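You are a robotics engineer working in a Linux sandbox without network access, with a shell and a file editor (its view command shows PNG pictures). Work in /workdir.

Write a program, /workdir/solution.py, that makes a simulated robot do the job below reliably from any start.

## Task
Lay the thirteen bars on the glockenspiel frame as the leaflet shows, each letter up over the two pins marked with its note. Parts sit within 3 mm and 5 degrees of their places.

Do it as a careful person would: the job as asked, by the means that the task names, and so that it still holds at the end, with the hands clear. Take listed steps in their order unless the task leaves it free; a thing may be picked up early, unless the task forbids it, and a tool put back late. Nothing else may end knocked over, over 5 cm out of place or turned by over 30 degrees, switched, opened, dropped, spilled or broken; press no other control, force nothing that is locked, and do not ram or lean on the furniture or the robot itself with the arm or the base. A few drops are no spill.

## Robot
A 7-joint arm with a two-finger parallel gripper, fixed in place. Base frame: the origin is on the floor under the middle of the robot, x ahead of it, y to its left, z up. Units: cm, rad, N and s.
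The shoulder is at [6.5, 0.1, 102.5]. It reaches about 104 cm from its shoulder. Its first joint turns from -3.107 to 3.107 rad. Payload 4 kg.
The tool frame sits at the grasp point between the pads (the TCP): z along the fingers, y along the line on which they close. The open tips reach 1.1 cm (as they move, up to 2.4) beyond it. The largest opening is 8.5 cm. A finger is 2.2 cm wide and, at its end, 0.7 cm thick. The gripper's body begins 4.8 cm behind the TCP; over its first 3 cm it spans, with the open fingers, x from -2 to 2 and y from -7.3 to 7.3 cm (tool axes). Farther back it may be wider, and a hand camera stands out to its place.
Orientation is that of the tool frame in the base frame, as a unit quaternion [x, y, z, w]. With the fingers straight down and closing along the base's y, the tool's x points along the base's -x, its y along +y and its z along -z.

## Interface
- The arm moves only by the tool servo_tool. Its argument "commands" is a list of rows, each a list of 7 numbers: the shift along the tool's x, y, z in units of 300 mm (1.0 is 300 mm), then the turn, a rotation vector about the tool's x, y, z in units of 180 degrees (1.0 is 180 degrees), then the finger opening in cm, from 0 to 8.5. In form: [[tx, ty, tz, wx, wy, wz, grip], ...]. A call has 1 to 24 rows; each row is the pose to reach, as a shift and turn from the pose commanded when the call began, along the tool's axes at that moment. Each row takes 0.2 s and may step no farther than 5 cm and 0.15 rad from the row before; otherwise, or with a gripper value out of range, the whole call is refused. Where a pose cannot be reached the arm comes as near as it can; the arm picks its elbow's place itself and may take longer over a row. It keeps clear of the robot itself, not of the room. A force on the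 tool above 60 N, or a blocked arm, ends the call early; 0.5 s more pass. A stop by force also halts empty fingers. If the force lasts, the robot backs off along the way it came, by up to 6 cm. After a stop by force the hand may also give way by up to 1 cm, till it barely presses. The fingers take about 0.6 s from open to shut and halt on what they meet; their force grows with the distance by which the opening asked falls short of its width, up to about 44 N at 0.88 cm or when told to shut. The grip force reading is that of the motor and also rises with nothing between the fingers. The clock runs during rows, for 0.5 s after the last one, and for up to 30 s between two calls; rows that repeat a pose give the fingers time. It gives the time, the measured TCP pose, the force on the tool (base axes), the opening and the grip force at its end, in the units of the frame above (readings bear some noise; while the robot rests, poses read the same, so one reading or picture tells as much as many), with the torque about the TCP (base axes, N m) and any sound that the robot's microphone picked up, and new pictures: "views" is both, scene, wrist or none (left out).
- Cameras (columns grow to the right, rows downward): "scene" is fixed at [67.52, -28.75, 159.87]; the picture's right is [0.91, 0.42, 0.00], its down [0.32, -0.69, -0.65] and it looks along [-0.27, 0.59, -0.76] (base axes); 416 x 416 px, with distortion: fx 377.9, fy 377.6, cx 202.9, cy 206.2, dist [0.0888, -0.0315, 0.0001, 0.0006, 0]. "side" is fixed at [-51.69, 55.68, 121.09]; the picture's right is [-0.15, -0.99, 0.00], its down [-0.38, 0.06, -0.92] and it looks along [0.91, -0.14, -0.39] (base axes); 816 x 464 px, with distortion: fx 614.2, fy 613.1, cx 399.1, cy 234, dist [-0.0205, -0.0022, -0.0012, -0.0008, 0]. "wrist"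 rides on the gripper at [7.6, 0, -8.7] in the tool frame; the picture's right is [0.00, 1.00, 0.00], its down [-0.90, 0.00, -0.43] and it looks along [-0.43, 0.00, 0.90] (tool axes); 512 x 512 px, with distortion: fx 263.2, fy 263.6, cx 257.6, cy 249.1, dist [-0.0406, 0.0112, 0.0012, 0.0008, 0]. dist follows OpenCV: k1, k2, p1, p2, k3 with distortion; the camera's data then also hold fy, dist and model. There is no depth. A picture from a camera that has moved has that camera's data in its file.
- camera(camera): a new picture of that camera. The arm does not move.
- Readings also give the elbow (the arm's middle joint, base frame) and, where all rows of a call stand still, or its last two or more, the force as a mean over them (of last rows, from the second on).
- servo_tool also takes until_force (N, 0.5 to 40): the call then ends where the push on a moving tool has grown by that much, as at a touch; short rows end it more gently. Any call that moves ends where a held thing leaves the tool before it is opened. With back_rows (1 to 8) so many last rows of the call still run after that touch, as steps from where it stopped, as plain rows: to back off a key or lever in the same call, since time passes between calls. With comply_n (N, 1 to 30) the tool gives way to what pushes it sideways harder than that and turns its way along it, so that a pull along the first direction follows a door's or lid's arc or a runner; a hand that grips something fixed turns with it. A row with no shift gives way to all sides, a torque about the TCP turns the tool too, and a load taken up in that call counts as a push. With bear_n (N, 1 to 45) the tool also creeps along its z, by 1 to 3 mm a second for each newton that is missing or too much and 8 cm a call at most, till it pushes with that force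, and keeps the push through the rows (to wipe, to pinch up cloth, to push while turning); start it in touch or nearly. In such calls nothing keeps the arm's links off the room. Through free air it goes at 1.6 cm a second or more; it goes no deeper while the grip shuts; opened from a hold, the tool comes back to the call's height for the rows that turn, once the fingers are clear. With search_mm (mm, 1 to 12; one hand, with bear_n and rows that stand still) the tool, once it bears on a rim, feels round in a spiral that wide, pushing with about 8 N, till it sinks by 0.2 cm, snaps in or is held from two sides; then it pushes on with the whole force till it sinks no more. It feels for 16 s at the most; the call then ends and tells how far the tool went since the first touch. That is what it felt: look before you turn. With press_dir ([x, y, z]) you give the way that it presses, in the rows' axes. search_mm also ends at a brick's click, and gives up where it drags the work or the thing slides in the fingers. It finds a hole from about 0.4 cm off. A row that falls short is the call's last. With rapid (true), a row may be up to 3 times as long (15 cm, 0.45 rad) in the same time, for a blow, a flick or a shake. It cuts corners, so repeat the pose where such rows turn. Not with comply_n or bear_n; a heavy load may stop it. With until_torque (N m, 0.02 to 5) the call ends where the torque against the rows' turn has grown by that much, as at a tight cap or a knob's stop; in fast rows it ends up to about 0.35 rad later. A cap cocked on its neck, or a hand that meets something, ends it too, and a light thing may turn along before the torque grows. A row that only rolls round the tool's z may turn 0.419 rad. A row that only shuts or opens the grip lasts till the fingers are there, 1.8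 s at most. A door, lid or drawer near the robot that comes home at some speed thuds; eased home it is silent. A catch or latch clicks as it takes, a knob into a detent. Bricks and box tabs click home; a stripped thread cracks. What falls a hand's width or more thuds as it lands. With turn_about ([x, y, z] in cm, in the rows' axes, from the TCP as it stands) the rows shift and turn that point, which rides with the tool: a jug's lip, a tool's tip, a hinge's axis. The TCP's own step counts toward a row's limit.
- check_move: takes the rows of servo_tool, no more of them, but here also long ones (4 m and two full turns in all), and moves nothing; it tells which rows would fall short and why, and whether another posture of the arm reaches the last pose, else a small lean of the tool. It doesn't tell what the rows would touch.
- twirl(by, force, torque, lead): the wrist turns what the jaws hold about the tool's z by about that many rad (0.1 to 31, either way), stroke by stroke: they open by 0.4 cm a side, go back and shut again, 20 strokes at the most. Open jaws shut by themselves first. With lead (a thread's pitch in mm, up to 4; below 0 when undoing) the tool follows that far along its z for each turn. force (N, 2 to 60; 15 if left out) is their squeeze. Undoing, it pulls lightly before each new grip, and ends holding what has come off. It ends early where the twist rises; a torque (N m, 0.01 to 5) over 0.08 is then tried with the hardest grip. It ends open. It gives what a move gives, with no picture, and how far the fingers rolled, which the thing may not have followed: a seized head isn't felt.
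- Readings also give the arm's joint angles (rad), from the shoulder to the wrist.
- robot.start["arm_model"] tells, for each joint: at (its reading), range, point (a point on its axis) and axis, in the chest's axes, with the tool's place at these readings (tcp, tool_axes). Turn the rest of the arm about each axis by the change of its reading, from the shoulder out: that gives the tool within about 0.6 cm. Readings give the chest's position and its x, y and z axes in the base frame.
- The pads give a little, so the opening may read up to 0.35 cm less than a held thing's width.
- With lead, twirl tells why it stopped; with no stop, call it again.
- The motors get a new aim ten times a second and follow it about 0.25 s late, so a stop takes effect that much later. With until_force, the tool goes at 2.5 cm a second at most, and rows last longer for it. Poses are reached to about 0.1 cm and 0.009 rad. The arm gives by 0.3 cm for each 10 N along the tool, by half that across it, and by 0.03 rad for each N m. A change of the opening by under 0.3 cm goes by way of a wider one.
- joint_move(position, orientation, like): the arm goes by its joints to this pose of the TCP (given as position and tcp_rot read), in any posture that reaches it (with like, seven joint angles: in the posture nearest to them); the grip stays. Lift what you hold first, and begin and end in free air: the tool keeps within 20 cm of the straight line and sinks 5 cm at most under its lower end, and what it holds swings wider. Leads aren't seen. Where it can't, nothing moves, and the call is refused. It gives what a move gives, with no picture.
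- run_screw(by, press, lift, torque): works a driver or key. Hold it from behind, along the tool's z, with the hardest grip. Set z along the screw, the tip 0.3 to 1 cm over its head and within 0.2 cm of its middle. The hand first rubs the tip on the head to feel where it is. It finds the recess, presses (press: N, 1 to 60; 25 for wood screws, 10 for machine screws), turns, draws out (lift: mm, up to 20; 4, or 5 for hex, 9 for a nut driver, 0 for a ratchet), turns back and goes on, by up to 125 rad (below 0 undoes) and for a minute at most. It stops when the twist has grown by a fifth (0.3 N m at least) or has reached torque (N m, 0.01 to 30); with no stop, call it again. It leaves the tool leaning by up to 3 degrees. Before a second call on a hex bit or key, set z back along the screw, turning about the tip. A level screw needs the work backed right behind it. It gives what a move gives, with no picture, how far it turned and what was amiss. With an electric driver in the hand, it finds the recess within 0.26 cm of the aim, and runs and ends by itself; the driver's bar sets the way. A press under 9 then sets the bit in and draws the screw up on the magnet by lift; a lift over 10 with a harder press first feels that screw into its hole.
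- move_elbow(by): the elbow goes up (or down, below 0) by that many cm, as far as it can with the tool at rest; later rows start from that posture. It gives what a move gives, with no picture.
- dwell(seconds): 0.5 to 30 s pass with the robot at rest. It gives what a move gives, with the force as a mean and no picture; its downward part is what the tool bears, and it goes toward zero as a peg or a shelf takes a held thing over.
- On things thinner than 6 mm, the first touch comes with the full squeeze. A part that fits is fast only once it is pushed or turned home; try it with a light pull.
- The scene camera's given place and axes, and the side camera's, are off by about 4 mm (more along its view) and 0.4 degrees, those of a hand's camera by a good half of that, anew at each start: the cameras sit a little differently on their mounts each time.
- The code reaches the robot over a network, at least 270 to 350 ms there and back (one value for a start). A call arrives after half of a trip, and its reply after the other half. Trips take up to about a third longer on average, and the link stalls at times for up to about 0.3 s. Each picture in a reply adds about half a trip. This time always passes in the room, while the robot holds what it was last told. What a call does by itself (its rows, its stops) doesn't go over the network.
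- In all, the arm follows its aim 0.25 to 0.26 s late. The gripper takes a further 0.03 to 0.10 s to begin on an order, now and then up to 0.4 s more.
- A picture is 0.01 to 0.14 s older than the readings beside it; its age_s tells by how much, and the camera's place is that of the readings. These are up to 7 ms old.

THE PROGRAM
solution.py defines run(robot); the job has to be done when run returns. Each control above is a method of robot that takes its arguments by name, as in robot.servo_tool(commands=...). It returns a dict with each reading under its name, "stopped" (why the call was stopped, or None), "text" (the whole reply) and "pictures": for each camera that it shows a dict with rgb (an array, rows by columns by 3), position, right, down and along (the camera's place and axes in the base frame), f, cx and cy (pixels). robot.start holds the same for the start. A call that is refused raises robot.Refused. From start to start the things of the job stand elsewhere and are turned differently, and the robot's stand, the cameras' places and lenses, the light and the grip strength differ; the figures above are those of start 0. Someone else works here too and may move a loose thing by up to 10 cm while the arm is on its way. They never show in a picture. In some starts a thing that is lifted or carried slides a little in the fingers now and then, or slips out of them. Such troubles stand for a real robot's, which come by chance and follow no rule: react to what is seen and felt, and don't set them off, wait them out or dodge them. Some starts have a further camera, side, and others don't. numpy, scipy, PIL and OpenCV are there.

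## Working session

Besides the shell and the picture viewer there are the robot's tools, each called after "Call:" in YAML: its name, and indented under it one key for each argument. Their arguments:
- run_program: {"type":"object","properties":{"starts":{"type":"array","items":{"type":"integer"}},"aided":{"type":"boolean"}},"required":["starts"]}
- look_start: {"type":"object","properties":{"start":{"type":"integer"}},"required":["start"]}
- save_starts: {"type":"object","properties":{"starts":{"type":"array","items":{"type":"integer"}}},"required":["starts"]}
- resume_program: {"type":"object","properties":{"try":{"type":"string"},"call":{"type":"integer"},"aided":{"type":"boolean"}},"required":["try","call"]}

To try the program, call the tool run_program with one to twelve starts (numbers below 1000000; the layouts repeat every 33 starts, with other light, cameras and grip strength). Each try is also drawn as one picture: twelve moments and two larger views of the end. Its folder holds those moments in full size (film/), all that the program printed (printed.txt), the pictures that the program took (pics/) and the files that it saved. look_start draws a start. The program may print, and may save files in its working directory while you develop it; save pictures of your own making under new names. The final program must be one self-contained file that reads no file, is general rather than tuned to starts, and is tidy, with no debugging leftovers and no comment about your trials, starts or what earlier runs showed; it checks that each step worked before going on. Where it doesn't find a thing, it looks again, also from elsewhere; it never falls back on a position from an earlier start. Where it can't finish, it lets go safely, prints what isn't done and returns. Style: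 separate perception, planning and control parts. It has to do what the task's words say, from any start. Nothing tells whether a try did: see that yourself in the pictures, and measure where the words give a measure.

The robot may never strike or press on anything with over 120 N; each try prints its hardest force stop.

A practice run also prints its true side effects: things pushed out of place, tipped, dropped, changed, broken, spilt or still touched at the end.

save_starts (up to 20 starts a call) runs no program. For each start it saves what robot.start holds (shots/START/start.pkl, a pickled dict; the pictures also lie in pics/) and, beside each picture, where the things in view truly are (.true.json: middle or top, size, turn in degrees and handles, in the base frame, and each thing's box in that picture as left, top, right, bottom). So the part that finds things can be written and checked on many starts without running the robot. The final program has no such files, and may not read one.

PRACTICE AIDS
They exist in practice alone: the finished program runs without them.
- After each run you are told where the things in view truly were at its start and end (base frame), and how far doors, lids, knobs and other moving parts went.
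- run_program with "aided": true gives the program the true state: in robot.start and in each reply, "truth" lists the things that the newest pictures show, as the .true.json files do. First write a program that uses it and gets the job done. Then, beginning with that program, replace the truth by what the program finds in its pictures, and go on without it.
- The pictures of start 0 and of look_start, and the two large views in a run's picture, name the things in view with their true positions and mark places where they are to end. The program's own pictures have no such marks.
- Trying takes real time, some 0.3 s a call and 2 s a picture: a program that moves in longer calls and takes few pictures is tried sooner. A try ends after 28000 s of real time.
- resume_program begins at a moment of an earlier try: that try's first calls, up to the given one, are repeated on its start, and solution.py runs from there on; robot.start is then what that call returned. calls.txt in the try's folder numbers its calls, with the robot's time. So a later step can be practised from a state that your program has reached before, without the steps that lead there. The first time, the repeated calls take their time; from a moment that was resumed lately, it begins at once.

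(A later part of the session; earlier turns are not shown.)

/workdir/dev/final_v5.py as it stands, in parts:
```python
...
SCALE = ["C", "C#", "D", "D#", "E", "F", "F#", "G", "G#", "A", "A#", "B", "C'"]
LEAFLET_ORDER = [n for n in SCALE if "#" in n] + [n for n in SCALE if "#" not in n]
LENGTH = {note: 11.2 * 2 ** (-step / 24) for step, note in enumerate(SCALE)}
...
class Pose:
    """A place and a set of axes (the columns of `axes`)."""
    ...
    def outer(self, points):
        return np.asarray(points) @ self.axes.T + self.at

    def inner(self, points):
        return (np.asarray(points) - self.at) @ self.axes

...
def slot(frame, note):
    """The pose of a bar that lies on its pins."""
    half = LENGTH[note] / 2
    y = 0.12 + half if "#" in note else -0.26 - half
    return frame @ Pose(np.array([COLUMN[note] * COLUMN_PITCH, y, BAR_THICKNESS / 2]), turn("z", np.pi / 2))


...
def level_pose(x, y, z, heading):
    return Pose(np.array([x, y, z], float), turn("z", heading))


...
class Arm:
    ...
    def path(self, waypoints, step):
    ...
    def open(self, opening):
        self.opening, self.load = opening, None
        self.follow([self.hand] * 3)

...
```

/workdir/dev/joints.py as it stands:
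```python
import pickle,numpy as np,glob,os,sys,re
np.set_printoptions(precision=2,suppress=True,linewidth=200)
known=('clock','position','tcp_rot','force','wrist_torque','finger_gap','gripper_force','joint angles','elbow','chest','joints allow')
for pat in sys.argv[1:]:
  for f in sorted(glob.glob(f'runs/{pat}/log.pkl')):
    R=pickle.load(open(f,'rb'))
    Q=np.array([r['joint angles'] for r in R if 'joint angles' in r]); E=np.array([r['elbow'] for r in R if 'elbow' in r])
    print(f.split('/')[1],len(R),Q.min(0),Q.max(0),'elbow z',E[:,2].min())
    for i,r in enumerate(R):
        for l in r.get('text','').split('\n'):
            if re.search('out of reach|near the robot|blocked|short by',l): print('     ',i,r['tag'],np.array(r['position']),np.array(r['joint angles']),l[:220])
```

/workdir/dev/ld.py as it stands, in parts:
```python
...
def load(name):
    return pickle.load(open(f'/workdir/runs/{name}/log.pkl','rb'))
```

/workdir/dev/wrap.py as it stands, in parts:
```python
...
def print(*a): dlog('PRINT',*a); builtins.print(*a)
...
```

Call:
run_program:
  starts: [323738,28,20304,20405,322021,322728,21011,322526,20910,322223,323637,21819]
  aided: true

```text
start 323738: the program ran to its end; ended at 376 s after 179 calls; force stops 0; side effects: none; picture: runs/039_start323738/film.png
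truly, at the start (base frame, cm): natural note bar middle [12.6, 52.2, 77.9], turned -45.0 degrees; sharp note bar middle [18.7, 46.9, 77.9], turned -44.0 degrees; natural note bar middle [73.6, -5.2, 77.9], turned -37.0 degrees; sharp note bar middle [58.3, 5.8, 77.9], turned -35.0 degrees; natural note bar middle [6.9, 57.9, 77.9], turned -45.0 degrees; natural note bar middle [62.4, 3.4, 77.9], turned -38.0 degrees; sharp note bar middle [24.4, 41.1, 77.9], turned -42.0 degrees; natural note bar middle [15.8, 49.6, 77.9], turned -41.0 degrees; sharp note bar middle [69.9, -2.4, 77.9], turned -40.0 degrees; natural note bar middle [54.6, 8.6, 77.9], turned -38.0 degrees; sharp note bar middle [9.9, 55.1, 77.9], turned -42.0 degrees; natural note bar middle [66.1, 0.5, 77.9], turned -35.0 degrees; natural note bar middle [21.5, 43.9, 77.9], turned -45.0 degrees; bar rest middle [64.1, 1.7, 76.8], turned -38.0 degrees
truly, at the end (base frame, cm): natural note bar middle [38.1, 38.7, 78.8], turned -45.0 degrees; sharp note bar middle [47.2, 45.6, 78.8], turned -45.0 degrees; natural note bar middle [40.5, 36.7, 78.8], turned -44.0 degrees; sharp note bar middle [49.1, 43.3, 78.8], turned -45.0 degrees; natural note bar middle [42.6, 35.0, 78.8], turned -45.0 degrees; natural note bar middle [44.8, 33.0, 78.8], turned -45.0 degrees; sharp note bar middle [52.9, 38.8, 78.8], turned -45.0 degrees; natural note bar middle [47.1, 31.0, 78.8], turned -46.0 degrees; sharp note bar middle [54.8, 36.7, 78.8], turned -45.0 degrees; natural note bar middle [49.2, 29.3, 78.8], turned -45.0 degrees; sharp note bar middle [56.6, 34.4, 78.8], turned -46.0 degrees; natural note bar middle [51.3, 27.3, 78.8], turned -45.0 degrees; natural note bar middle [53.6, 25.3, 78.8], turned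 -45.0 degrees; glockenspiel frame middle [49.4, 35.4, 77.9], turned -45.0 degrees; drive pedal footswitch middle [67.8, 23.2, 80.6], slid to -0.0 (shut 0.0, open 0.2); drive gain knob middle [71.7, 29.5, 80.3], turned to 135.0 degrees (shut 0.0, open 270.0)
truly, parts that move: drive pedal footswitch slides from 0 (shut) to 2 (open) mm: -0 at the start, -0 to -0 on the way, -0 at the end; echo pedal footswitch slides from 0 (shut) to 2 (open) mm: -0 at the start, -0 to -0 on the way, -0 at the end; drive gain knob turns from 0 (shut) to 270 (open) degrees: 135 at the start, 135 to 135 on the way, 135 at the end; metronome switch turns from -12 (shut) to 12 (open) degrees: -12 at the start, -12 to -12 on the way, -12 at the end; tempo dial turns from 0 (shut) to 270 (open) degrees: 67.5 at the start, 67.5 to 67.5 on the way, 67.5 at the end
All thirteen bars lie on their pins.

start 28: the program ran to its end; ended at 365 s after 167 calls; force stops 0; side effects: none; picture: runs/039_start28/film.png
truly, at the start (base frame, cm): natural note bar middle [19.5, 62.0, 77.9], turned -40.0 degrees; sharp note bar middle [26.0, 57.3, 77.9], turned -38.0 degrees; natural note bar middle [78.2, 6.2, 77.9], turned -50.0 degrees; sharp note bar middle [65.8, 20.4, 77.9], turned -48.0 degrees; natural note bar middle [13.3, 67.1, 77.9], turned -40.0 degrees; natural note bar middle [69.3, 17.1, 77.9], turned -51.0 degrees; sharp note bar middle [32.2, 52.2, 77.9], turned -37.0 degrees; natural note bar middle [22.9, 59.8, 77.9], turned -35.0 degrees; sharp note bar middle [75.2, 9.9, 77.9], turned -53.0 degrees; natural note bar middle [62.8, 24.0, 77.9], turned -51.0 degrees; sharp note bar middle [16.5, 64.7, 77.9], turned -37.0 degrees; natural note bar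 middle [72.2, 13.5, 77.9], turned -48.0 degrees; natural note bar middle [29.1, 54.6, 77.9], turned -40.0 degrees; bar rest middle [70.5, 15.1, 76.8], turned -51.0 degrees
truly, at the end (base frame, cm): natural note bar middle [41.5, 49.1, 78.8], turned -45.0 degrees; sharp note bar middle [50.7, 56.3, 78.8], turned -45.0 degrees; natural note bar middle [43.9, 47.4, 78.8], turned -45.0 degrees; sharp note bar middle [52.5, 53.8, 78.8], turned -45.0 degrees; natural note bar middle [46.1, 45.6, 78.8], turned -45.0 degrees; natural note bar middle [48.3, 43.7, 78.8], turned -45.0 degrees; sharp note bar middle [56.3, 49.5, 78.8], turned -45.0 degrees; natural note bar middle [50.4, 41.8, 78.8], turned -45.0 degrees; sharp note bar middle [58.1, 47.4, 78.8], turned -45.0 degrees; natural note bar middle [52.7, 39.9, 78.8], turned -45.0 degrees; sharp note bar middle [60.1, 45.0, 78.8], turned -44.0 degrees; natural note bar middle [54.9, 38.0, 78.8], turned -45.0 degrees; natural note bar middle [57.1, 36.0, 78.8], turned -45.0 degrees; glockenspiel frame middle [52.9, 46.1, 77.9], turned -45.0 degrees; drive pedal footswitch middle [71.4, 33.9, 80.6], slid to -0.0 (shut 0.0, open 0.2); drive gain knob middle [75.2, 40.1, 80.3], turned to 135.0 degrees (shut 0.0, open 270.0)
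truly, parts that move: drive pedal footswitch slides from 0 (shut) to 2 (open) mm: -0 at the start, -0 to -0 on the way, -0 at the end; drive gain knob turns from 0 (shut) to 270 (open) degrees: 135 at the start, 135 to 135 on the way, 135 at the end; echo pedal footswitch slides from 0 (shut) to 2 (open) mm: -0 at the start, -0 to -0 on the way, -0 at the end; metronome switch turns from -12 (shut) to 12 (open) degrees: -12 at the start, -12 to -12 on the way, -12 at the end; tempo dial turns from 0 (shut) to 270 (open) degrees: 67.5 at the start, 67.5 to 67.5 on the way, 67.5 at the end
All thirteen bars lie on their pins.

start 20304: the program ran to its end; ended at 362 s after 161 calls; force stops 0; side effects: none; picture: runs/039_start20304/film.png
truly, at the start (base frame, cm): natural note bar middle [23.5, 64.6, 77.9], turned -47.0 degrees; sharp note bar middle [29.4, 59.2, 77.9], turned -45.0 degrees; natural note bar middle [80.1, 7.9, 77.9], turned -54.0 degrees; sharp note bar middle [68.8, 23.0, 77.9], turned -53.0 degrees; natural note bar middle [17.9, 70.5, 77.9], turned -47.0 degrees; natural note bar middle [72.0, 19.5, 77.9], turned -56.0 degrees; sharp note bar middle [35.0, 53.4, 77.9], turned -44.0 degrees; natural note bar middle [26.6, 62.0, 77.9], turned -42.0 degrees; sharp note bar middle [77.4, 11.7, 77.9], turned -57.0 degrees; natural note bar middle [66.1, 26.8, 77.9], turned -56.0 degrees; sharp note bar middle [20.8, 67.7, 77.9], turned -44.0 degrees; natural note bar middle [74.7, 15.6, 77.9], turned -53.0 degrees; natural note bar middle [32.1, 56.2, 77.9], turned -47.0 degrees; bar rest middle [73.1, 17.4, 76.8], turned -55.0 degrees
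truly, at the end (base frame, cm): natural note bar middle [45.0, 52.9, 78.8], turned -45.0 degrees; sharp note bar middle [54.2, 59.9, 78.8], turned -46.0 degrees; natural note bar middle [47.4, 51.0, 78.8], turned -45.0 degrees; sharp note bar middle [56.1, 57.7, 78.8], turned -45.0 degrees; natural note bar middle [49.6, 49.3, 78.8], turned -45.0 degrees; natural note bar middle [51.7, 47.3, 78.8], turned -45.0 degrees; sharp note bar middle [59.7, 53.2, 78.8], turned -45.0 degrees; natural note bar middle [53.9, 45.4, 78.8], turned -45.0 degrees; sharp note bar middle [61.6, 51.0, 78.8], turned -45.0 degrees; natural note bar middle [56.1, 43.5, 78.8], turned -45.0 degrees; sharp note bar middle [63.6, 48.7, 78.8], turned -45.0 degrees; natural note bar middle [58.3, 41.7, 78.8], turned -45.0 degrees; natural note bar middle [60.4, 39.5, 78.8], turned -45.0 degrees; glockenspiel frame middle [56.3, 49.7, 77.9], turned -45.0 degrees; drive pedal footswitch middle [74.9, 37.4, 80.6], slid to -0.0 (shut 0.0, open 0.2); drive gain knob middle [78.8, 43.7, 80.3], turned to 135.0 degrees (shut 0.0, open 270.0)
truly, parts that move: drive pedal footswitch slides from 0 (shut) to 2 (open) mm: -0 at the start, -0 to -0 on the way, -0 at the end; drive gain knob turns from 0 (shut) to 270 (open) degrees: 135 at the start, 135 to 135 on the way, 135 at the end; echo pedal footswitch slides from 0 (shut) to 2 (open) mm: -0 at the start, -0 to -0 on the way, -0 at the end; metronome switch turns from -12 (shut) to 12 (open) degrees: -12 at the start, -12 to -12 on the way, -12 at the end; tempo dial turns from 0 (shut) to 270 (open) degrees: 67.5 at the start, 67.5 to 67.5 on the way, 67.5 at the end
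All thirteen bars lie on their pins.

start 20405: the program ran to its end; ended at 360 s after 164 calls; force stops 0; side effects: none; picture: runs/039_start20405/film.png
truly, at the start (base frame, cm): natural note bar middle [20.5, 68.4, 77.9], turned -44.0 degrees; sharp note bar middle [26.8, 63.3, 77.9], turned -42.0 degrees; natural note bar middle [72.9, 11.5, 77.9], turned -51.0 degrees; sharp note bar middle [60.8, 25.9, 77.9], turned -50.0 degrees; natural note bar middle [14.7, 74.0, 77.9], turned -44.0 degrees; natural note bar middle [64.2, 22.6, 77.9], turned -53.0 degrees; sharp note bar middle [32.6, 57.8, 77.9], turned -41.0 degrees; natural note bar middle [23.8, 66.0, 77.9], turned -39.0 degrees; sharp note bar middle [70.0, 15.2, 77.9], turned -54.0 degrees; natural note bar middle [57.9, 29.6, 77.9], turned -53.0 degrees; sharp note bar middle [17.7, 71.3, 77.9], turned -41.0 degrees; natural note bar middle [67.1, 18.9, 77.9], turned -50.0 degrees; natural note bar middle [29.6, 60.4, 77.9], turned -44.0 degrees; bar rest middle [65.4, 20.5, 76.8], turned -52.0 degrees; drive pedal footswitch middle [71.4, 40.9, 80.6], slid to -0.0 (shut 0.0, open 0.2); glockenspiel frame middle [53.0, 53.0, 77.9], turned -45.0 degrees
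truly, at the end (base frame, cm): natural note bar middle [41.6, 56.4, 78.8], turned -45.0 degrees; sharp note bar middle [50.5, 63.4, 78.8], turned -45.0 degrees; natural note bar middle [43.7, 54.5, 78.8], turned -45.0 degrees; sharp note bar middle [52.6, 61.1, 78.8], turned -45.0 degrees; natural note bar middle [46.0, 52.7, 78.8], turned -45.0 degrees; natural note bar middle [48.3, 50.7, 78.8], turned -45.0 degrees; sharp note bar middle [56.2, 56.7, 78.8], turned -45.0 degrees; natural note bar middle [50.4, 48.9, 78.8], turned -45.0 degrees; sharp note bar middle [58.1, 54.6, 78.8], turned -45.0 degrees; natural note bar middle [52.6, 47.0, 78.8], turned -45.0 degrees; sharp note bar middle [60.0, 52.1, 78.8], turned -45.0 degrees; natural note bar middle [54.9, 45.3, 78.8], turned -45.0 degrees; natural note bar middle [57.1, 43.2, 78.8], turned -45.0 degrees; glockenspiel frame middle [52.8, 53.3, 77.9], turned -45.0 degrees; drive pedal footswitch middle [71.4, 40.9, 80.6], slid to -0.0 (shut 0.0, open 0.2); drive gain knob middle [75.2, 47.2, 80.3], turned to 135.0 degrees (shut 0.0, open 270.0)
truly, parts that move: drive pedal footswitch slides from 0 (shut) to 2 (open) mm: -0 at the start, -0 to -0 on the way, -0 at the end; drive gain knob turns from 0 (shut) to 270 (open) degrees: 135 at the start, 135 to 135 on the way, 135 at the end; echo pedal footswitch slides from 0 (shut) to 2 (open) mm: -0 at the start, -0 to -0 on the way, -0 at the end; metronome switch turns from -12 (shut) to 12 (open) degrees: -12 at the start, -12 to -12 on the way, -12 at the end; tempo dial turns from 0 (shut) to 270 (open) degrees: 67.5 at the start, 67.5 to 67.5 on the way, 67.5 at the end
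All thirteen bars lie on their pins.

start 322021: the program ran to its end; ended at 354 s after 164 calls; force stops 0; side effects: none; picture: runs/039_start322021/film.png
truly, at the start (base frame, cm): natural note bar middle [23.6, 64.1, 77.9], turned -32.0 degrees; sharp note bar middle [30.7, 60.4, 77.9], turned -30.0 degrees; natural note bar middle [83.8, 8.7, 77.9], turned -34.0 degrees; sharp note bar middle [68.0, 19.0, 77.9], turned -33.0 degrees; natural note bar middle [16.7, 68.4, 77.9], turned -32.0 degrees; natural note bar middle [72.2, 16.8, 77.9], turned -36.0 degrees; sharp note bar middle [37.6, 56.2, 77.9], turned -29.0 degrees; natural note bar middle [27.2, 62.4, 77.9], turned -27.0 degrees; sharp note bar middle [79.9, 11.4, 77.9], turned -37.0 degrees; natural note bar middle [64.1, 21.6, 77.9], turned -35.0 degrees; sharp note bar middle [20.2, 66.4, 77.9], turned -29.0 degrees; natural note bar middle [76.1, 14.1, 77.9], turned -33.0 degrees; natural note bar middle [34.1, 58.2, 77.9], turned -32.0 degrees; glockenspiel frame middle [60.1, 45.9, 77.9], turned -45.0 degrees
truly, at the end (base frame, cm): natural note bar middle [48.6, 49.4, 78.8], turned -45.0 degrees; sharp note bar middle [57.8, 56.4, 78.8], turned -45.0 degrees; natural note bar middle [50.8, 47.5, 78.8], turned -45.0 degrees; sharp note bar middle [59.7, 54.0, 78.8], turned -45.0 degrees; natural note bar middle [53.1, 45.7, 78.8], turned -45.0 degrees; natural note bar middle [55.2, 43.7, 78.8], turned -45.0 degrees; sharp note bar middle [63.2, 49.6, 78.8], turned -45.0 degrees; natural note bar middle [57.5, 41.9, 78.8], turned -45.0 degrees; sharp note bar middle [65.2, 47.3, 78.8], turned -46.0 degrees; natural note bar middle [59.6, 39.9, 78.8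], turned -45.0 degrees; sharp note bar middle [67.2, 45.1, 78.8], turned -45.0 degrees; natural note bar middle [61.8, 38.1, 78.8], turned -45.0 degrees; natural note bar middle [64.1, 36.0, 78.8], turned -44.0 degrees; glockenspiel frame middle [59.9, 46.2, 77.9], turned -45.0 degrees; drive pedal footswitch middle [78.4, 33.9, 80.6], slid to -0.0 (shut 0.0, open 0.2); drive gain knob middle [82.3, 40.1, 80.3], turned to 135.0 degrees (shut 0.0, open 270.0)
truly, parts that move: drive pedal footswitch slides from 0 (shut) to 2 (open) mm: -0 at the start, -0 to -0 on the way, -0 at the end; drive gain knob turns from 0 (shut) to 270 (open) degrees: 135 at the start, 135 to 135 on the way, 135 at the end; echo pedal footswitch slides from 0 (shut) to 2 (open) mm: -0 at the start, -0 to -0 on the way, -0 at the end; metronome switch turns from -12 (shut) to 12 (open) degrees: -12 at the start, -12 to -12 on the way, -12 at the end; tempo dial turns from 0 (shut) to 270 (open) degrees: 67.5 at the start, 67.5 to 67.5 on the way, 67.5 at the end
All thirteen bars lie on their pins.

start 322728: the program ran to its end; ended at 356 s after 170 calls; force stops 0; side effects: none; picture: runs/039_start322728/film.png
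truly, at the start (base frame, cm): natural note bar middle [10.7, 69.0, 77.9], turned -47.0 degrees; sharp note bar middle [16.6, 63.6, 77.9], turned -46.0 degrees; natural note bar middle [70.3, 16.0, 77.9], turned -43.0 degrees; sharp note bar middle [56.4, 28.7, 77.9], turned -42.0 degrees; natural note bar middle [5.2, 74.9, 77.9], turned -47.0 degrees; natural note bar middle [60.2, 25.8, 77.9], turned -45.0 degrees; sharp note bar middle [22.1, 57.7, 77.9], turned -44.0 degrees; natural note bar middle [13.8, 66.4, 77.9], turned -43.0 degrees; sharp note bar middle [66.9, 19.3, 77.9], turned -46.0 degrees; natural note bar middle [53.0, 31.9, 77.9], turned -45.0 degrees; sharp note bar middle [8.0, 72.1, 77.9], turned -44.0 degrees; natural note bar middle [63.6, 22.6, 77.9], turned -42.0 degrees; natural note bar middle [19.3, 60.5, 77.9], turned -47.0 degrees; glockenspiel frame middle [46.0, 53.0, 77.9], turned -45.0 degrees
truly, at the end (base frame, cm): natural note bar middle [34.4, 56.4, 78.8], turned -45.0 degrees; sharp note bar middle [43.5, 63.4, 78.8], turned -45.0 degrees; natural note bar middle [36.7, 54.6, 78.8], turned -45.0 degrees; sharp note bar middle [45.4, 61.1, 78.8], turned -45.0 degrees; natural note bar middle [38.9, 52.7, 78.8], turned -45.0 degrees; natural note bar middle [41.0, 50.7, 78.8], turned -45.0 degrees; sharp note bar middle [49.2, 56.9, 78.8], turned -45.0 degrees; natural note bar middle [43.4, 49.0, 78.8], turned -45.0 degrees; sharp note bar middle [50.9, 54.5, 78.8], turned -45.0 degrees; natural note bar middle [45.6, 47.1, 78.8], turned -45.0 degrees; sharp note bar middle [52.9, 52.4, 78.8], turned -45.0 degrees; natural note bar middle [47.8, 45.3, 78.8], turned -45.0 degrees; natural note bar middle [49.9, 43.2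, 78.8], turned -45.0 degrees; glockenspiel frame middle [45.7, 53.3, 77.9], turned -45.0 degrees; drive pedal footswitch middle [64.3, 40.9, 80.6], slid to -0.0 (shut 0.0, open 0.2); drive gain knob middle [68.2, 47.2, 80.3], turned to 135.0 degrees (shut 0.0, open 270.0)
truly, parts that move: drive pedal footswitch slides from 0 (shut) to 2 (open) mm: -0 at the start, -0 to -0 on the way, -0 at the end; drive gain knob turns from 0 (shut) to 270 (open) degrees: 135 at the start, 135 to 135 on the way, 135 at the end; echo pedal footswitch slides from 0 (shut) to 2 (open) mm: -0 at the start, -0 to -0 on the way, -0 at the end; metronome switch turns from -12 (shut) to 12 (open) degrees: -12 at the start, -12 to -12 on the way, -12 at the end; tempo dial turns from 0 (shut) to 270 (open) degrees: 67.5 at the start, 67.5 to 67.5 on the way, 67.5 at the end
All thirteen bars lie on their pins.

start 21011: the program ran to its end; ended at 346 s after 161 calls; force stops 0; side effects: none; picture: runs/039_start21011/film.png
truly, at the start (base frame, cm): natural note bar middle [5.5, 61.5, 77.9], turned -42.0 degrees; sharp note bar middle [11.9, 56.6, 77.9], turned -41.0 degrees; natural note bar middle [61.7, 8.7, 77.9], turned -44.0 degrees; sharp note bar middle [47.8, 21.4, 77.9], turned -42.0 degrees; natural note bar middle [-0.5, 66.9, 77.9], turned -42.0 degrees; natural note bar middle [51.6, 18.6, 77.9], turned -45.0 degrees; sharp note bar middle [17.8, 51.2, 77.9], turned -39.0 degrees; natural note bar middle [8.8, 59.2, 77.9], turned -38.0 degrees; sharp note bar middle [58.3, 12.0, 77.9], turned -47.0 degrees; natural note bar middle [44.4, 24.7, 77.9], turned -45.0 degrees; sharp note bar middle [2.6, 64.3, 77.9], turned -39.0 degrees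; natural note bar middle [54.9, 15.3, 77.9], turned -42.0 degrees; natural note bar middle [14.7, 53.8, 77.9], turned -42.0 degrees; bar rest middle [53.1, 16.7, 76.8], turned -44.0 degrees; echo pedal footswitch middle [65.7, 25.4, 80.6], slid to -0.0 (shut 0.0, open 0.2); drive pedal footswitch middle [57.2, 33.9, 80.6], slid to -0.0 (shut 0.0, open 0.2)
truly, at the end (base frame, cm): natural note bar middle [27.3, 49.4, 78.8], turned -45.0 degrees; sharp note bar middle [36.5, 56.5, 78.8], turned -45.0 degrees; natural note bar middle [29.6, 47.6, 78.8], turned -45.0 degrees; sharp note bar middle [38.3, 54.0, 78.8], turned -45.0 degrees; natural note bar middle [31.8, 45.8, 78.8], turned -45.0 degrees; natural note bar middle [34.0, 43.9, 78.8], turned -45.0 degrees; sharp note bar middle [42.0, 49.8, 78.8], turned -45.0 degrees; natural note bar middle [36.2, 42.0, 78.8], turned -45.0 degrees; sharp note bar middle [43.9, 47.5, 78.8], turned -45.0 degrees; natural note bar middle [38.4, 40.0, 78.8], turned -46.0 degrees; sharp note bar middle [45.8, 45.3, 78.8], turned -45.0 degrees; natural note bar middle [40.7, 38.2, 78.8], turned -46.0 degrees; natural note bar middle [42.9, 36.2, 78.8], turned -45.0 degrees; glockenspiel frame middle [38.6, 46.3, 77.9], turned -45.0 degrees; drive pedal footswitch middle [57.2, 33.9, 80.6], slid to -0.0 (shut 0.0, open 0.2); drive gain knob middle [61.1, 40.2, 80.3], turned to 135.0 degrees (shut 0.0, open 270.0)
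truly, parts that move: echo pedal footswitch slides from 0 (shut) to 2 (open) mm: -0 at the start, -0 to -0 on the way, -0 at the end; drive pedal footswitch slides from 0 (shut) to 2 (open) mm: -0 at the start, -0 to -0 on the way, -0 at the end; drive gain knob turns from 0 (shut) to 270 (open) degrees: 135 at the start, 135 to 135 on the way, 135 at the end; metronome switch turns from -12 (shut) to 12 (open) degrees: -12 at the start, -12 to -12 on the way, -12 at the end; tempo dial turns from 0 (shut) to 270 (open) degrees: 67.5 at the start, 67.5 to 67.5 on the way, 67.5 at the end
All thirteen bars lie on their pins.

start 322526: the program ran to its end; ended at 366 s after 167 calls; force stops 0; side effects: none; picture: runs/039_start322526/film.png
truly, at the start (base frame, cm): natural note bar middle [10.4, 58.9, 77.9], turned -57.0 degrees; sharp note bar middle [15.3, 52.4, 77.9], turned -55.0 degrees; natural note bar middle [70.7, 2.2, 77.9], turned -36.0 degrees; sharp note bar middle [55.3, 13.0, 77.9], turned -35.0 degrees; natural note bar middle [6.0, 65.6, 77.9], turned -57.0 degrees; natural note bar middle [59.4, 10.6, 77.9], turned -38.0 degrees; sharp note bar middle [19.7, 45.7, 77.9], turned -54.0 degrees; natural note bar middle [13.0, 55.7, 77.9], turned -52.0 degrees; sharp note bar middle [67.0, 5.0, 77.9], turned -39.0 degrees; natural note bar middle [51.5, 15.8, 77.9], turned -38.0 degrees; sharp note bar middle [8.3, 62.3, 77.9], turned -54.0 degrees; natural note bar middle [63.2, 7.8, 77.9], turned -35.0 degrees; natural note bar middle [17.4, 49.0, 77.9], turned -57.0 degrees; glockenspiel frame middle [42.4, 42.4, 77.9], turned -45.0 degrees; bar rest middle [13.0, 55.7, 76.8], turned -55.0 degrees; drive pedal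 footswitch middle [60.7, 30.3, 80.6], slid to -0.0 (shut 0.0, open 0.2)
truly, at the end (base frame, cm): natural note bar middle [30.9, 45.8, 78.8], turned -45.0 degrees; sharp note bar middle [39.9, 52.8, 78.8], turned -45.0 degrees; natural note bar middle [33.2, 44.0, 78.8], turned -45.0 degrees; sharp note bar middle [41.9, 50.5, 78.8], turned -46.0 degrees; natural note bar middle [35.5, 42.0, 78.8], turned -45.0 degrees; natural note bar middle [37.5, 40.1, 78.8], turned -45.0 degrees; sharp note bar middle [45.6, 46.2, 78.8], turned -45.0 degrees; natural note bar middle [39.8, 38.2, 78.8], turned -45.0 degrees; sharp note bar middle [47.5, 44.0, 78.8], turned -45.0 degrees; natural note bar middle [42.1, 36.5, 78.8], turned -45.0 degrees; sharp note bar middle [49.5, 41.8, 78.8], turned -45.0 degrees; natural note bar middle [44.2, 34.6, 78.8], turned -45.0 degrees; natural note bar middle [46.4, 32.6, 78.8], turned -45.0 degrees; glockenspiel frame middle [42.2, 42.7, 77.9], turned -45.0 degrees; drive pedal footswitch middle [60.7, 30.3, 80.6], slid to -0.0 (shut 0.0, open 0.2); drive gain knob middle [64.6, 36.6, 80.3], turned to 135.0 degrees (shut 0.0, open 270.0)
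truly, parts that move: drive pedal footswitch slides from 0 (shut) to 2 (open) mm: -0 at the start, -0 to -0 on the way, -0 at the end; drive gain knob turns from 0 (shut) to 270 (open) degrees: 135 at the start, 135 to 135 on the way, 135 at the end; tempo dial turns from 0 (shut) to 270 (open) degrees: 67.5 at the start, 67.5 to 67.5 on the way, 67.5 at the end; metronome switch turns from -12 (shut) to 12 (open) degrees: -12 at the start, -12 to -12 on the way, -12 at the end; echo pedal footswitch slides from 0 (shut) to 2 (open) mm: -0 at the start, -0 to -0 on the way, -0 at the end
All thirteen bars lie on their pins.

start 20910: the program ran to its end; ended at 386 s after 179 calls; force stops 0; side effects: none; picture: runs/039_start20910/film.png
truly, at the start (base frame, cm): natural note bar middle [10.7, 69.1, 77.9], turned -47.0 degrees; sharp note bar middle [16.6, 63.6, 77.9], turned -46.0 degrees; natural note bar middle [70.3, 16.1, 77.9], turned -43.0 degrees; sharp note bar middle [56.4, 28.7, 77.9], turned -42.0 degrees; natural note bar middle [5.2, 74.9, 77.9], turned -47.0 degrees; natural note bar middle [60.2, 25.8, 77.9], turned -45.0 degrees; sharp note bar middle [22.1, 57.7, 77.9], turned -44.0 degrees; natural note bar middle [13.7, 66.4, 77.9], turned -43.0 degrees; sharp note bar middle [66.9, 19.3, 77.9], turned -46.0 degrees; natural note bar middle [53.0, 31.9, 77.9], turned -45.0 degrees; sharp note bar middle [8.0, 72.1, 77.9], turned -44.0 degrees; natural note bar middle [63.6, 22.6, 77.9], turned -42.0 degrees; natural note bar middle [19.2, 60.5, 77.9], turned -47.0 degrees; bar rest middle [13.7, 66.4, 76.8], turned -45.0 degrees; glockenspiel frame middle [46.0, 53.0, 77.9], turned -45.0 degrees
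truly, at the end (base frame, cm): natural note bar middle [34.3, 56.4, 78.8], turned -46.0 degrees; sharp note bar middle [43.4, 63.5, 78.8], turned -45.0 degrees; natural note bar middle [36.6, 54.7, 78.8], turned -45.0 degrees; sharp note bar middle [45.3, 61.1, 78.8], turned -45.0 degrees; natural note bar middle [38.9, 52.7, 78.8], turned -44.0 degrees; natural note bar middle [40.9, 50.9, 78.8], turned -45.0 degrees; sharp note bar middle [49.1, 56.9, 78.8], turned -45.0 degrees; natural note bar middle [43.1, 48.9, 78.8], turned -45.0 degrees; sharp note bar middle [51.0, 54.7, 78.8], turned -45.0 degrees; natural note bar middle [45.4, 47.2, 78.8], turned -45.0 degrees; sharp note bar middle [52.9, 52.4, 78.8], turned -46.0 degrees; natural note bar middle [47.6, 45.3, 78.8], turned -45.0 degrees; natural note bar middle [49.9, 43.2, 78.8], turned -45.0 degrees; glockenspiel frame middle [45.6, 53.4, 77.9], turned -45.0 degrees; drive pedal footswitch middle [64.3, 40.9, 80.6], slid to -0.0 (shut 0.0, open 0.2); drive gain knob middle [68.2, 47.2, 80.3], turned to 135.0 degrees (shut 0.0, open 270.0)
truly, parts that move: drive pedal footswitch slides from 0 (shut) to 2 (open) mm: -0 at the start, -0 to -0 on the way, -0 at the end; drive gain knob turns from 0 (shut) to 270 (open) degrees: 135 at the start, 135 to 135 on the way, 135 at the end; echo pedal footswitch slides from 0 (shut) to 2 (open) mm: -0 at the start, -0 to -0 on the way, -0 at the end; metronome switch turns from -12 (shut) to 12 (open) degrees: -12 at the start, -12 to -12 on the way, -12 at the end; tempo dial turns from 0 (shut) to 270 (open) degrees: 67.5 at the start, 67.5 to 67.5 on the way, 67.5 at the end
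All thirteen bars lie on their pins.

start 322223: the program ran to its end; ended at 348 s after 164 calls; force stops 0; side effects: none; picture: runs/039_start322223/film.png
truly, at the start (base frame, cm): natural note bar middle [20.5, 68.4, 77.9], turned -44.0 degrees; sharp note bar middle [26.8, 63.3, 77.9], turned -42.0 degrees; natural note bar middle [72.9, 11.5, 77.9], turned -51.0 degrees; sharp note bar middle [60.8, 25.9, 77.9], turned -50.0 degrees; natural note bar middle [14.7, 74.0, 77.9], turned -44.0 degrees; natural note bar middle [64.2, 22.6, 77.9], turned -53.0 degrees; sharp note bar middle [32.6, 57.8, 77.9], turned -41.0 degrees; natural note bar middle [23.8, 66.0, 77.9], turned -39.0 degrees; sharp note bar middle [70.0, 15.2, 77.9], turned -54.0 degrees; natural note bar middle [57.9, 29.6, 77.9], turned -53.0 degrees; sharp note bar middle [17.7, 71.3, 77.9], turned -41.0 degrees; natural note bar middle [67.1, 18.9, 77.9], turned -50.0 degrees; natural note bar middle [29.6, 60.4, 77.9], turned -44.0 degrees; bar rest middle [65.4, 20.5, 76.8], turned -52.0 degrees
truly, at the end (base frame, cm): natural note bar middle [41.5, 56.5, 78.8], turned -45.0 degrees; sharp note bar middle [50.6, 63.5, 78.8], turned -45.0 degrees; natural note bar middle [43.8, 54.6, 78.8], turned -46.0 degrees; sharp note bar middle [52.5, 61.1, 78.8], turned -45.0 degrees; natural note bar middle [46.0, 52.8, 78.8], turned -45.0 degrees; natural note bar middle [48.1, 50.8, 78.8], turned -45.0 degrees; sharp note bar middle [56.2, 56.8, 78.8], turned -45.0 degrees; natural note bar middle [50.3, 49.0, 78.8], turned -46.0 degrees; sharp note bar middle [58.0, 54.6, 78.8], turned -45.0 degrees; natural note bar middle [52.5, 47.1, 78.8], turned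 -45.0 degrees; sharp note bar middle [60.0, 52.2, 78.8], turned -45.0 degrees; natural note bar middle [54.8, 45.3, 78.8], turned -45.0 degrees; natural note bar middle [57.1, 43.2, 78.8], turned -45.0 degrees; glockenspiel frame middle [52.7, 53.3, 77.9], turned -45.0 degrees; drive pedal footswitch middle [71.4, 40.9, 80.6], slid to -0.0 (shut 0.0, open 0.2); drive gain knob middle [75.2, 47.2, 80.3], turned to 135.0 degrees (shut 0.0, open 270.0)
truly, parts that move: drive pedal footswitch slides from 0 (shut) to 2 (open) mm: -0 at the start, -0 to -0 on the way, -0 at the end; echo pedal footswitch slides from 0 (shut) to 2 (open) mm: -0 at the start, -0 to -0 on the way, -0 at the end; tempo dial turns from 0 (shut) to 270 (open) degrees: 67.5 at the start, 67.5 to 67.5 on the way, 67.5 at the end; metronome switch turns from -12 (shut) to 12 (open) degrees: -12 at the start, -12 to -12 on the way, -12 at the end; drive gain knob turns from 0 (shut) to 270 (open) degrees: 135 at the start, 135 to 135 on the way, 135 at the end
All thirteen bars lie on their pins.

start 323637: the program ran to its end; ended at 361 s after 162 calls; force stops 0; side effects: none; picture: runs/039_start323637/film.png
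truly, at the start (base frame, cm): natural note bar middle [16.7, 68.4, 77.9], turned -57.0 degrees; sharp note bar middle [21.6, 62.0, 77.9], turned -56.0 degrees; natural note bar middle [71.2, 10.9, 77.9], turned -44.0 degrees; sharp note bar middle [57.5, 23.8, 77.9], turned -43.0 degrees; natural note bar middle [12.3, 75.2, 77.9], turned -57.0 degrees; natural note bar middle [61.3, 20.9, 77.9], turned -46.0 degrees; sharp note bar middle [26.0, 55.3, 77.9], turned -54.0 degrees; natural note bar middle [19.2, 65.3, 77.9], turned -53.0 degrees; sharp note bar middle [67.9, 14.2, 77.9], turned -47.0 degrees; natural note bar middle [54.2, 27.1, 77.9], turned -46.0 degrees; sharp note bar middle [14.6, 71.9, 77.9], turned -54.0 degrees; natural note bar middle [64.6, 17.6, 77.9], turned -43.0 degrees; natural note bar middle [23.6, 58.6, 77.9], turned -57.0 degrees; glockenspiel frame middle [49.5, 49.5, 77.9], turned -45.0 degrees; bar rest middle [62.7, 19.0, 76.8], turned -45.0 degrees; drive pedal footswitch middle [67.8, 37.4, 80.6], slid to -0.0 (shut 0.0, open 0.2)
truly, at the end (base frame, cm): natural note bar middle [37.9, 53.0, 78.8], turned -45.0 degrees; sharp note bar middle [47.0, 60.0, 78.8], turned -45.0 degrees; natural note bar middle [40.1, 51.2, 78.8], turned -45.0 degrees; sharp note bar middle [48.9, 57.7, 78.8], turned -45.0 degrees; natural note bar middle [42.4, 49.4, 78.8], turned -45.0 degrees; natural note bar middle [44.5, 47.4, 78.8], turned -45.0 degrees; sharp note bar middle [52.6, 53.4, 78.8], turned -45.0 degrees; natural note bar middle [46.7, 45.6, 78.8], turned -45.0 degrees; sharp note bar middle [54.4, 51.1, 78.8], turned -45.0 degrees; natural note bar middle [48.8, 43.6, 78.8], turned -45.0 degrees; sharp note bar middle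 [56.4, 48.8, 78.8], turned -45.0 degrees; natural note bar middle [51.2, 41.7, 78.8], turned -46.0 degrees; natural note bar middle [53.3, 39.7, 78.8], turned -45.0 degrees; glockenspiel frame middle [49.1, 49.9, 77.9], turned -45.0 degrees; drive pedal footswitch middle [67.8, 37.4, 80.6], slid to -0.0 (shut 0.0, open 0.2); drive gain knob middle [71.7, 43.7, 80.3], turned to 135.0 degrees (shut 0.0, open 270.0)
truly, parts that move: drive pedal footswitch slides from 0 (shut) to 2 (open) mm: -0 at the start, -0 to -0 on the way, -0 at the end; drive gain knob turns from 0 (shut) to 270 (open) degrees: 135 at the start, 135 to 135 on the way, 135 at the end; echo pedal footswitch slides from 0 (shut) to 2 (open) mm: -0 at the start, -0 to -0 on the way, -0 at the end; metronome switch turns from -12 (shut) to 12 (open) degrees: -12 at the start, -12 to -12 on the way, -12 at the end; tempo dial turns from 0 (shut) to 270 (open) degrees: 67.5 at the start, 67.5 to 67.5 on the way, 67.5 at the end
All thirteen bars lie on their pins.

start 21819: the program ran to its end; ended at 363 s after 166 calls; force stops 0; side effects: none; picture: runs/039_start21819/film.png
truly, at the start (base frame, cm): natural note bar middle [16.7, 68.4, 77.9], turned -57.0 degrees; sharp note bar middle [21.6, 62.0, 77.9], turned -56.0 degrees; natural note bar middle [71.2, 10.9, 77.9], turned -44.0 degrees; sharp note bar middle [57.5, 23.8, 77.9], turned -43.0 degrees; natural note bar middle [12.3, 75.2, 77.9], turned -57.0 degrees; natural note bar middle [61.3, 20.9, 77.9], turned -46.0 degrees; sharp note bar middle [26.0, 55.3, 77.9], turned -54.0 degrees; natural note bar middle [19.2, 65.3, 77.9], turned -53.0 degrees; sharp note bar middle [67.9, 14.2, 77.9],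 turned -47.0 degrees; natural note bar middle [54.2, 27.1, 77.9], turned -46.0 degrees; sharp note bar middle [14.6, 71.9, 77.9], turned -54.0 degrees; natural note bar middle [64.6, 17.6, 77.9], turned -43.0 degrees; natural note bar middle [23.6, 58.6, 77.9], turned -57.0 degrees; glockenspiel frame middle [49.5, 49.5, 77.9], turned -45.0 degrees; bar rest middle [19.2, 65.3, 76.8], turned -55.0 degrees
truly, at the end (base frame, cm): natural note bar middle [38.0, 52.9, 78.8], turned -45.0 degrees; sharp note bar middle [47.1, 59.9, 78.8], turned -45.0 degrees; natural note bar middle [40.2, 51.0, 78.8], turned -45.0 degrees; sharp note bar middle [49.0, 57.5, 78.8], turned -46.0 degrees; natural note bar middle [42.5, 49.3, 78.8], turned -45.0 degrees; natural note bar middle [44.7, 47.3, 78.8], turned -45.0 degrees; sharp note bar middle [52.7, 53.2, 78.8], turned -45.0 degrees; natural note bar middle [47.0, 45.4, 78.8], turned -45.0 degrees; sharp note bar middle [54.5, 51.0, 78.8], turned -45.0 degrees; natural note bar middle [49.0, 43.5, 78.8], turned -45.0 degrees; sharp note bar middle [56.6, 48.7, 78.8], turned -45.0 degrees; natural note bar middle [51.3, 41.6, 78.8], turned -45.0 degrees; natural note bar middle [53.5, 39.6, 78.8], turned -45.0 degrees; glockenspiel frame middle [49.3, 49.7, 77.9], turned -45.0 degrees; drive pedal footswitch middle [67.8, 37.4, 80.6], slid to -0.0 (shut 0.0, open 0.2); drive gain knob middle [71.7, 43.7, 80.3], turned to 135.0 degrees (shut 0.0, open 270.0)
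truly, parts that move: drive pedal footswitch slides from 0 (shut) to 2 (open) mm: -0 at the start, -0 to -0 on the way, -0 at the end; drive gain knob turns from 0 (shut) to 270 (open) degrees: 135 at the start, 135 to 135 on the way, 135 at the end; metronome switch turns from -12 (shut) to 12 (open) degrees: -12 at the start, -12 to -12 on the way, -12 at the end; tempo dial turns from 0 (shut) to 270 (open) degrees: 67.5 at the start, 67.5 to 67.5 on the way, 67.5 at the end; echo pedal footswitch slides from 0 (shut) to 2 (open) mm: -0 at the start, -0 to -0 on the way, -0 at the end
All thirteen bars lie on their pins.
```

```bash
cd /workdir && python dev/joints.py '039_*' | cut -c1-200; grep -h STOP runs/039_*/log.txt | cut -c1-150; cat > dev/endcheck.py <<'P'
import pickle,numpy as np,glob,sys
sys.path.insert(0,'/workdir/dev')
from final_v5 import *
np.set_printoptions(precision=2,suppress=True,linewidth=200)
def note_of(t): return min(SCALE,key=lambda n:abs(LENGTH[n]-max(t['size']))+9*(('#' in n)!=('sharp' in t['name'])))
S={n:[] for n in SCALE}; H=[]
for pat in sys.argv[1:]:
  for f in sorted(glob.glob(f'/workdir/runs/{pat}/log.pkl')):
    R=pickle.load(open(f,'rb')); T={}; F=[]
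    for i,r in enumerate(R):
        for t in r.get('truth') or []:
            if 'note bar' in t['name']: T[note_of(t)]=t
            elif 'frame' in t['name']: T['frame']=t; F.append((i,np.array(t['centre']),t['yaw']))
    fr=level_pose(*T['frame']['centre'][:2],78.55,np.radians(T['frame']['yaw']))
    E=np.array([(T[n]['centre']-slot(fr,n).at)@fr.axes for n in SCALE])
    print(f.split('/')[-2],'worst %.2f'%np.linalg.norm(E,axis=1).max(),'mean',E.mean(0),'creep',(F[-1][1]-F[0][1])@fr.axes)
    k=0
    for i,r in enumerate(R):
        if r['tag'].endswith('place/open'):
            a=[x for x in F if x[0]<i][-1]; b=[x for x in F if x[0]>i]
            tips=[]
            for j in (i-2,i-1,i,i+1):
                A=Rotation.from_quat(R[j]['tcp_rot']).as_matrix(); tips.append(fr.inner(np.array(R[j]['position'])+2.4*A[:,2]))
            tips=np.array(tips); d=tips[1:,:2]-tips[0,:2]
            H.append(d.ravel())
            if b and b[0][0]<i+5 and a[0]>i-7: S[LEAFLET_ORDER[k]].append(np.r_[((b[0][1]-a[1])@fr.axes)[:2],d.ravel()])
            k+=1
for n in LEAFLET_ORDER:
    if S[n]: print(n,len(S[n]),np.mean(S[n],0))
print('hand drift feel/open/rise',np.mean(H,0),np.std(H,0))
P
python dev/endcheck.py '036_*' '039_*'
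```

```text
039_start20304 162 [-0.54  0.53 -1.25  0.5   0.12  0.37 -0.98] [ 1.34  1.26 -0.12  1.74  0.58  1.6   2.49] elbow z 115.56
039_start20405 165 [ 0.14  0.48 -0.29  0.5  -0.56  0.34 -0.79] [1.67 1.2  0.57 1.77 0.14 1.48 2.48] elbow z 117.48
039_start20910 180 [ 0.38  0.26  0.03  0.54 -0.92  0.3  -0.74] [ 2.1   1.29  1.02  1.9  -0.01  1.58  1.93] elbow z 113.68
039_start21011 162 [-0.29  0.32 -0.83  0.74 -0.28  0.17 -1.1 ] [1.72 1.12 0.21 2.2  0.52 1.37 2.49] elbow z 120.79
039_start21819 167 [ 0.26  0.27  0.    0.51 -0.7   0.27 -0.85] [1.81 1.27 0.82 1.94 0.   1.49 2.11] elbow z 114.56
039_start28 168 [-0.19 -0.76 -0.46  0.53 -0.2   0.23 -0.85] [2.29 1.21 1.43 1.94 0.75 1.66 2.29] elbow z 117.49
039_start322021 165 [-0.01  0.28 -0.22  0.46 -0.6   0.36 -0.64] [1.66 1.25 0.61 1.76 0.06 1.48 2.38] elbow z 115.45
039_start322223 165 [-0.53  0.57 -1.13  0.49  0.01  0.35 -1.03] [ 1.42  1.24 -0.04  1.75  0.67  1.51  2.58] elbow z 116.35
039_start322526 168 [-0.2   0.3  -0.05  0.87 -0.65  0.24 -0.92] [1.73 1.06 0.81 2.17 0.17 1.28 2.15] elbow z 122.67
039_start322728 171 [ 0.33  0.27 -0.02  0.54 -0.7   0.3  -0.85] [1.83 1.21 0.76 1.9  0.01 1.5  2.15] elbow z 116.98
039_start323637 163 [ 0.17  0.29 -0.14  0.49 -0.63  0.27 -0.89] [1.8  1.24 0.7  1.93 0.04 1.45 2.36] elbow z 115.76
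039_start323738 180 [-0.47 -0.69 -0.56  0.69 -0.17  0.21 -1.05] [2.04 1.15 1.39 2.19 0.68 1.66 2.5 ] elbow z 119.77
   #59 advance/place/feel STOP stopped in row 4: the force on the tool changed by as much a [51.06 54.18 81.59] [-1.4, -0.4, -0.2] 2.01
   #111 advance/place/feel STOP stopped in row 4: the force on the tool changed by as much a [48.25 50.69 80.96] [-0.2, 0.0, 0.9] 1.97
   #152 advance/place/feel STOP stopped in row 5: the force on the tool changed by as much a [47.96 45.27 80.93] [-0.1, -0.9, 0.5] 2.0
   #48 advance/place/feel STOP stopped in row 4: the force on the tool changed by as much a [53.1  39.06 81.35] [-0.1, 0.1, -0.5] 1.96
036_start28 worst 0.24 mean [-0.08  0.11  0.  ] creep [-0.14 -0.    0.  ]
036_start29 worst 0.29 mean [0.02 0.12 0.  ] creep [-0.49 -0.08  0.  ]
036_start31 worst 0.22 mean [-0.03  0.15  0.  ] creep [-0.35 -0.07  0.  ]
036_start32 worst 0.22 mean [-0.09  0.08  0.  ] creep [-0.28 -0.    0.  ]
039_start20304 worst 0.26 mean [-0.06  0.12  0.  ] creep [-0.35 -0.07  0.  ]
039_start20405 worst 0.20 mean [0.01 0.04 0.  ] creep [-0.35  0.07  0.  ]
039_start20910 worst 0.17 mean [0.01 0.04 0.  ] creep [-0.57 -0.    0.  ]
039_start21011 worst 0.19 mean [-0.03  0.08  0.  ] creep [-0.42 -0.    0.  ]
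039_start21819 worst 0.24 mean [-0.08  0.08  0.  ] creep [-0.28 -0.    0.  ]
039_start28 worst 0.19 mean [-0.06  0.03  0.  ] creep [-0.14 -0.    0.  ]
039_start322021 worst 0.19 mean [-0.04  0.03  0.  ] creep [-0.35  0.07  0.  ]
039_start322223 worst 0.22 mean [-0.01  0.13  0.  ] creep [-0.42 -0.    0.  ]
039_start322526 worst 0.21 mean [-0.02  0.05  0.  ] creep [-0.35  0.07  0.  ]
039_start322728 worst 0.20 mean [-0.04  0.08  0.  ] creep [-0.42 -0.    0.  ]
039_start323637 worst 0.19 mean [0.01 0.07 0.  ] creep [-0.57 -0.    0.  ]
039_start323738 worst 0.27 mean [-0.06  0.11  0.  ] creep [-0.14 -0.    0.  ]
C# 16 [ 0.    0.    0.05 -0.03  0.05 -0.02  0.03 -0.04]
D# 16 [-0.05  0.02 -0.02 -0.02 -0.03 -0.01 -0.02 -0.04]
F# 16 [ 0.    0.   -0.01 -0.02 -0.   -0.01  0.    0.  ]
G# 16 [-0.06 -0.01  0.03 -0.02  0.03 -0.02  0.    0.01]
A# 16 [-0.04  0.01 -0.02  0.   -0.02  0.02 -0.02  0.04]
C 16 [0.   0.   0.01 0.01 0.01 0.02 0.03 0.04]
D 16 [-0.05 -0.01 -0.   -0.    0.    0.    0.01 -0.01]
E 16 [-0.02 -0.    0.01 -0.01  0.   -0.   -0.02 -0.01]
F 16 [-0.04 -0.    0.04 -0.01  0.05  0.01  0.05 -0.04]
G 16 [-0.04 -0.    0.01 -0.01  0.01 -0.    0.06 -0.01]
A 16 [-0.02 -0.   -0.01 -0.01 -0.01 -0.02  0.   -0.02]
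B 16 [-0.02  0.01 -0.01 -0.01  0.   -0.   -0.01 -0.01]
C' 16 [-0.02 -0.   -0.    0.01 -0.01  0.01 -0.02  0.01]
hand drift feel/open/rise [ 0.01 -0.01  0.01 -0.    0.01 -0.01] [0.08 0.08 0.08 0.08 0.11 0.1 ]
```

```bash
cd /workdir && cat > /tmp/lat.py <<'P'
import pickle,numpy as np,glob,sys
sys.path.insert(0,'/workdir/dev')
from final_v5 import *
np.set_printoptions(precision=2,suppress=True,linewidth=200)
D={0:[],1:[]}
for pat in sys.argv[1:]:
  for f in sorted(glob.glob(f'/workdir/runs/{pat}/log.pkl')):
    R=pickle.load(open(f,'rb')); k=0
    for i,r in enumerate(R):
        if r['tag'].endswith('place/open'):
            n=LEAFLET_ORDER[k]; k+=1; fr=Pose(*r['frame']); s=slot(fr,n)
            A=Rotation.from_quat(r['tcp_rot']).as_matrix(); tip=(np.array(r['position'])+2.4*A[:,2]-s.at)@fr.axes
            j=next(j for j in range(i,len(R)) if R[j].get('pictures'))
            moved=(Pose(*R[min(j+1,len(R)-1)]['frame']).outer(fr.inner(s.at))-s.at)@fr.axes
            D[int(n not in('C#','F#','C'))].append([*[(np.array(R[j]['force'])@fr.axes)[0] for j in (i-2,i-1,i,i+1)],r['finger_gap'],R[i+1]['finger_gap'],tip[0],tip[2]+0.25,moved[0]])
for k in D:
    X=np.array(D[k]); print('neighbour' if k else 'free',len(X),'Fx hover/feel/open/rise, gap, gap, x, z, moved\n ',X.mean(0),'\n ',X.std(0))
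X=np.array(D[1])
for lo,hi in ((-1,-.08),(-.08,-.03),(-.03,.03),(.03,.08),(.08,1)):
    m=(X[:,6]>lo)&(X[:,6]<=hi); print(lo,hi,m.sum(),X[m].mean(0))
P
python /tmp/lat.py '036_*' '039_*'
```

```text
free 48 Fx hover/feel/open/rise, gap, gap, x, z, moved
  [-0.   -0.19 -0.04 -0.05  2.27  2.27 -0.01  0.19  0.02] 
  [0.47 0.56 0.49 0.47 0.02 0.02 0.1  0.17 0.03]
neighbour 160 Fx hover/feel/open/rise, gap, gap, x, z, moved
  [-0.01 -0.   -0.01  0.02  2.26  2.27 -0.03  0.14 -0.03] 
  [0.46 0.59 0.52 0.54 0.03 0.03 0.09 0.13 0.05]
-1 -0.08 46 [-0.04  0.22  0.01  0.1   2.26  2.26 -0.14  0.15 -0.04]
-0.08 -0.03 43 [-0.05  0.01 -0.12  0.05  2.27  2.27 -0.05  0.13 -0.03]
-0.03 0.03 35 [ 0.15 -0.03  0.03 -0.12  2.26  2.26  0.    0.12 -0.03]
0.03 0.08 16 [-0.05 -0.19  0.09  0.07  2.26  2.26  0.06  0.16 -0.04]
0.08 1 20 [-0.08 -0.35  0.    0.01  2.26  2.26  0.13  0.14 -0.01]
```

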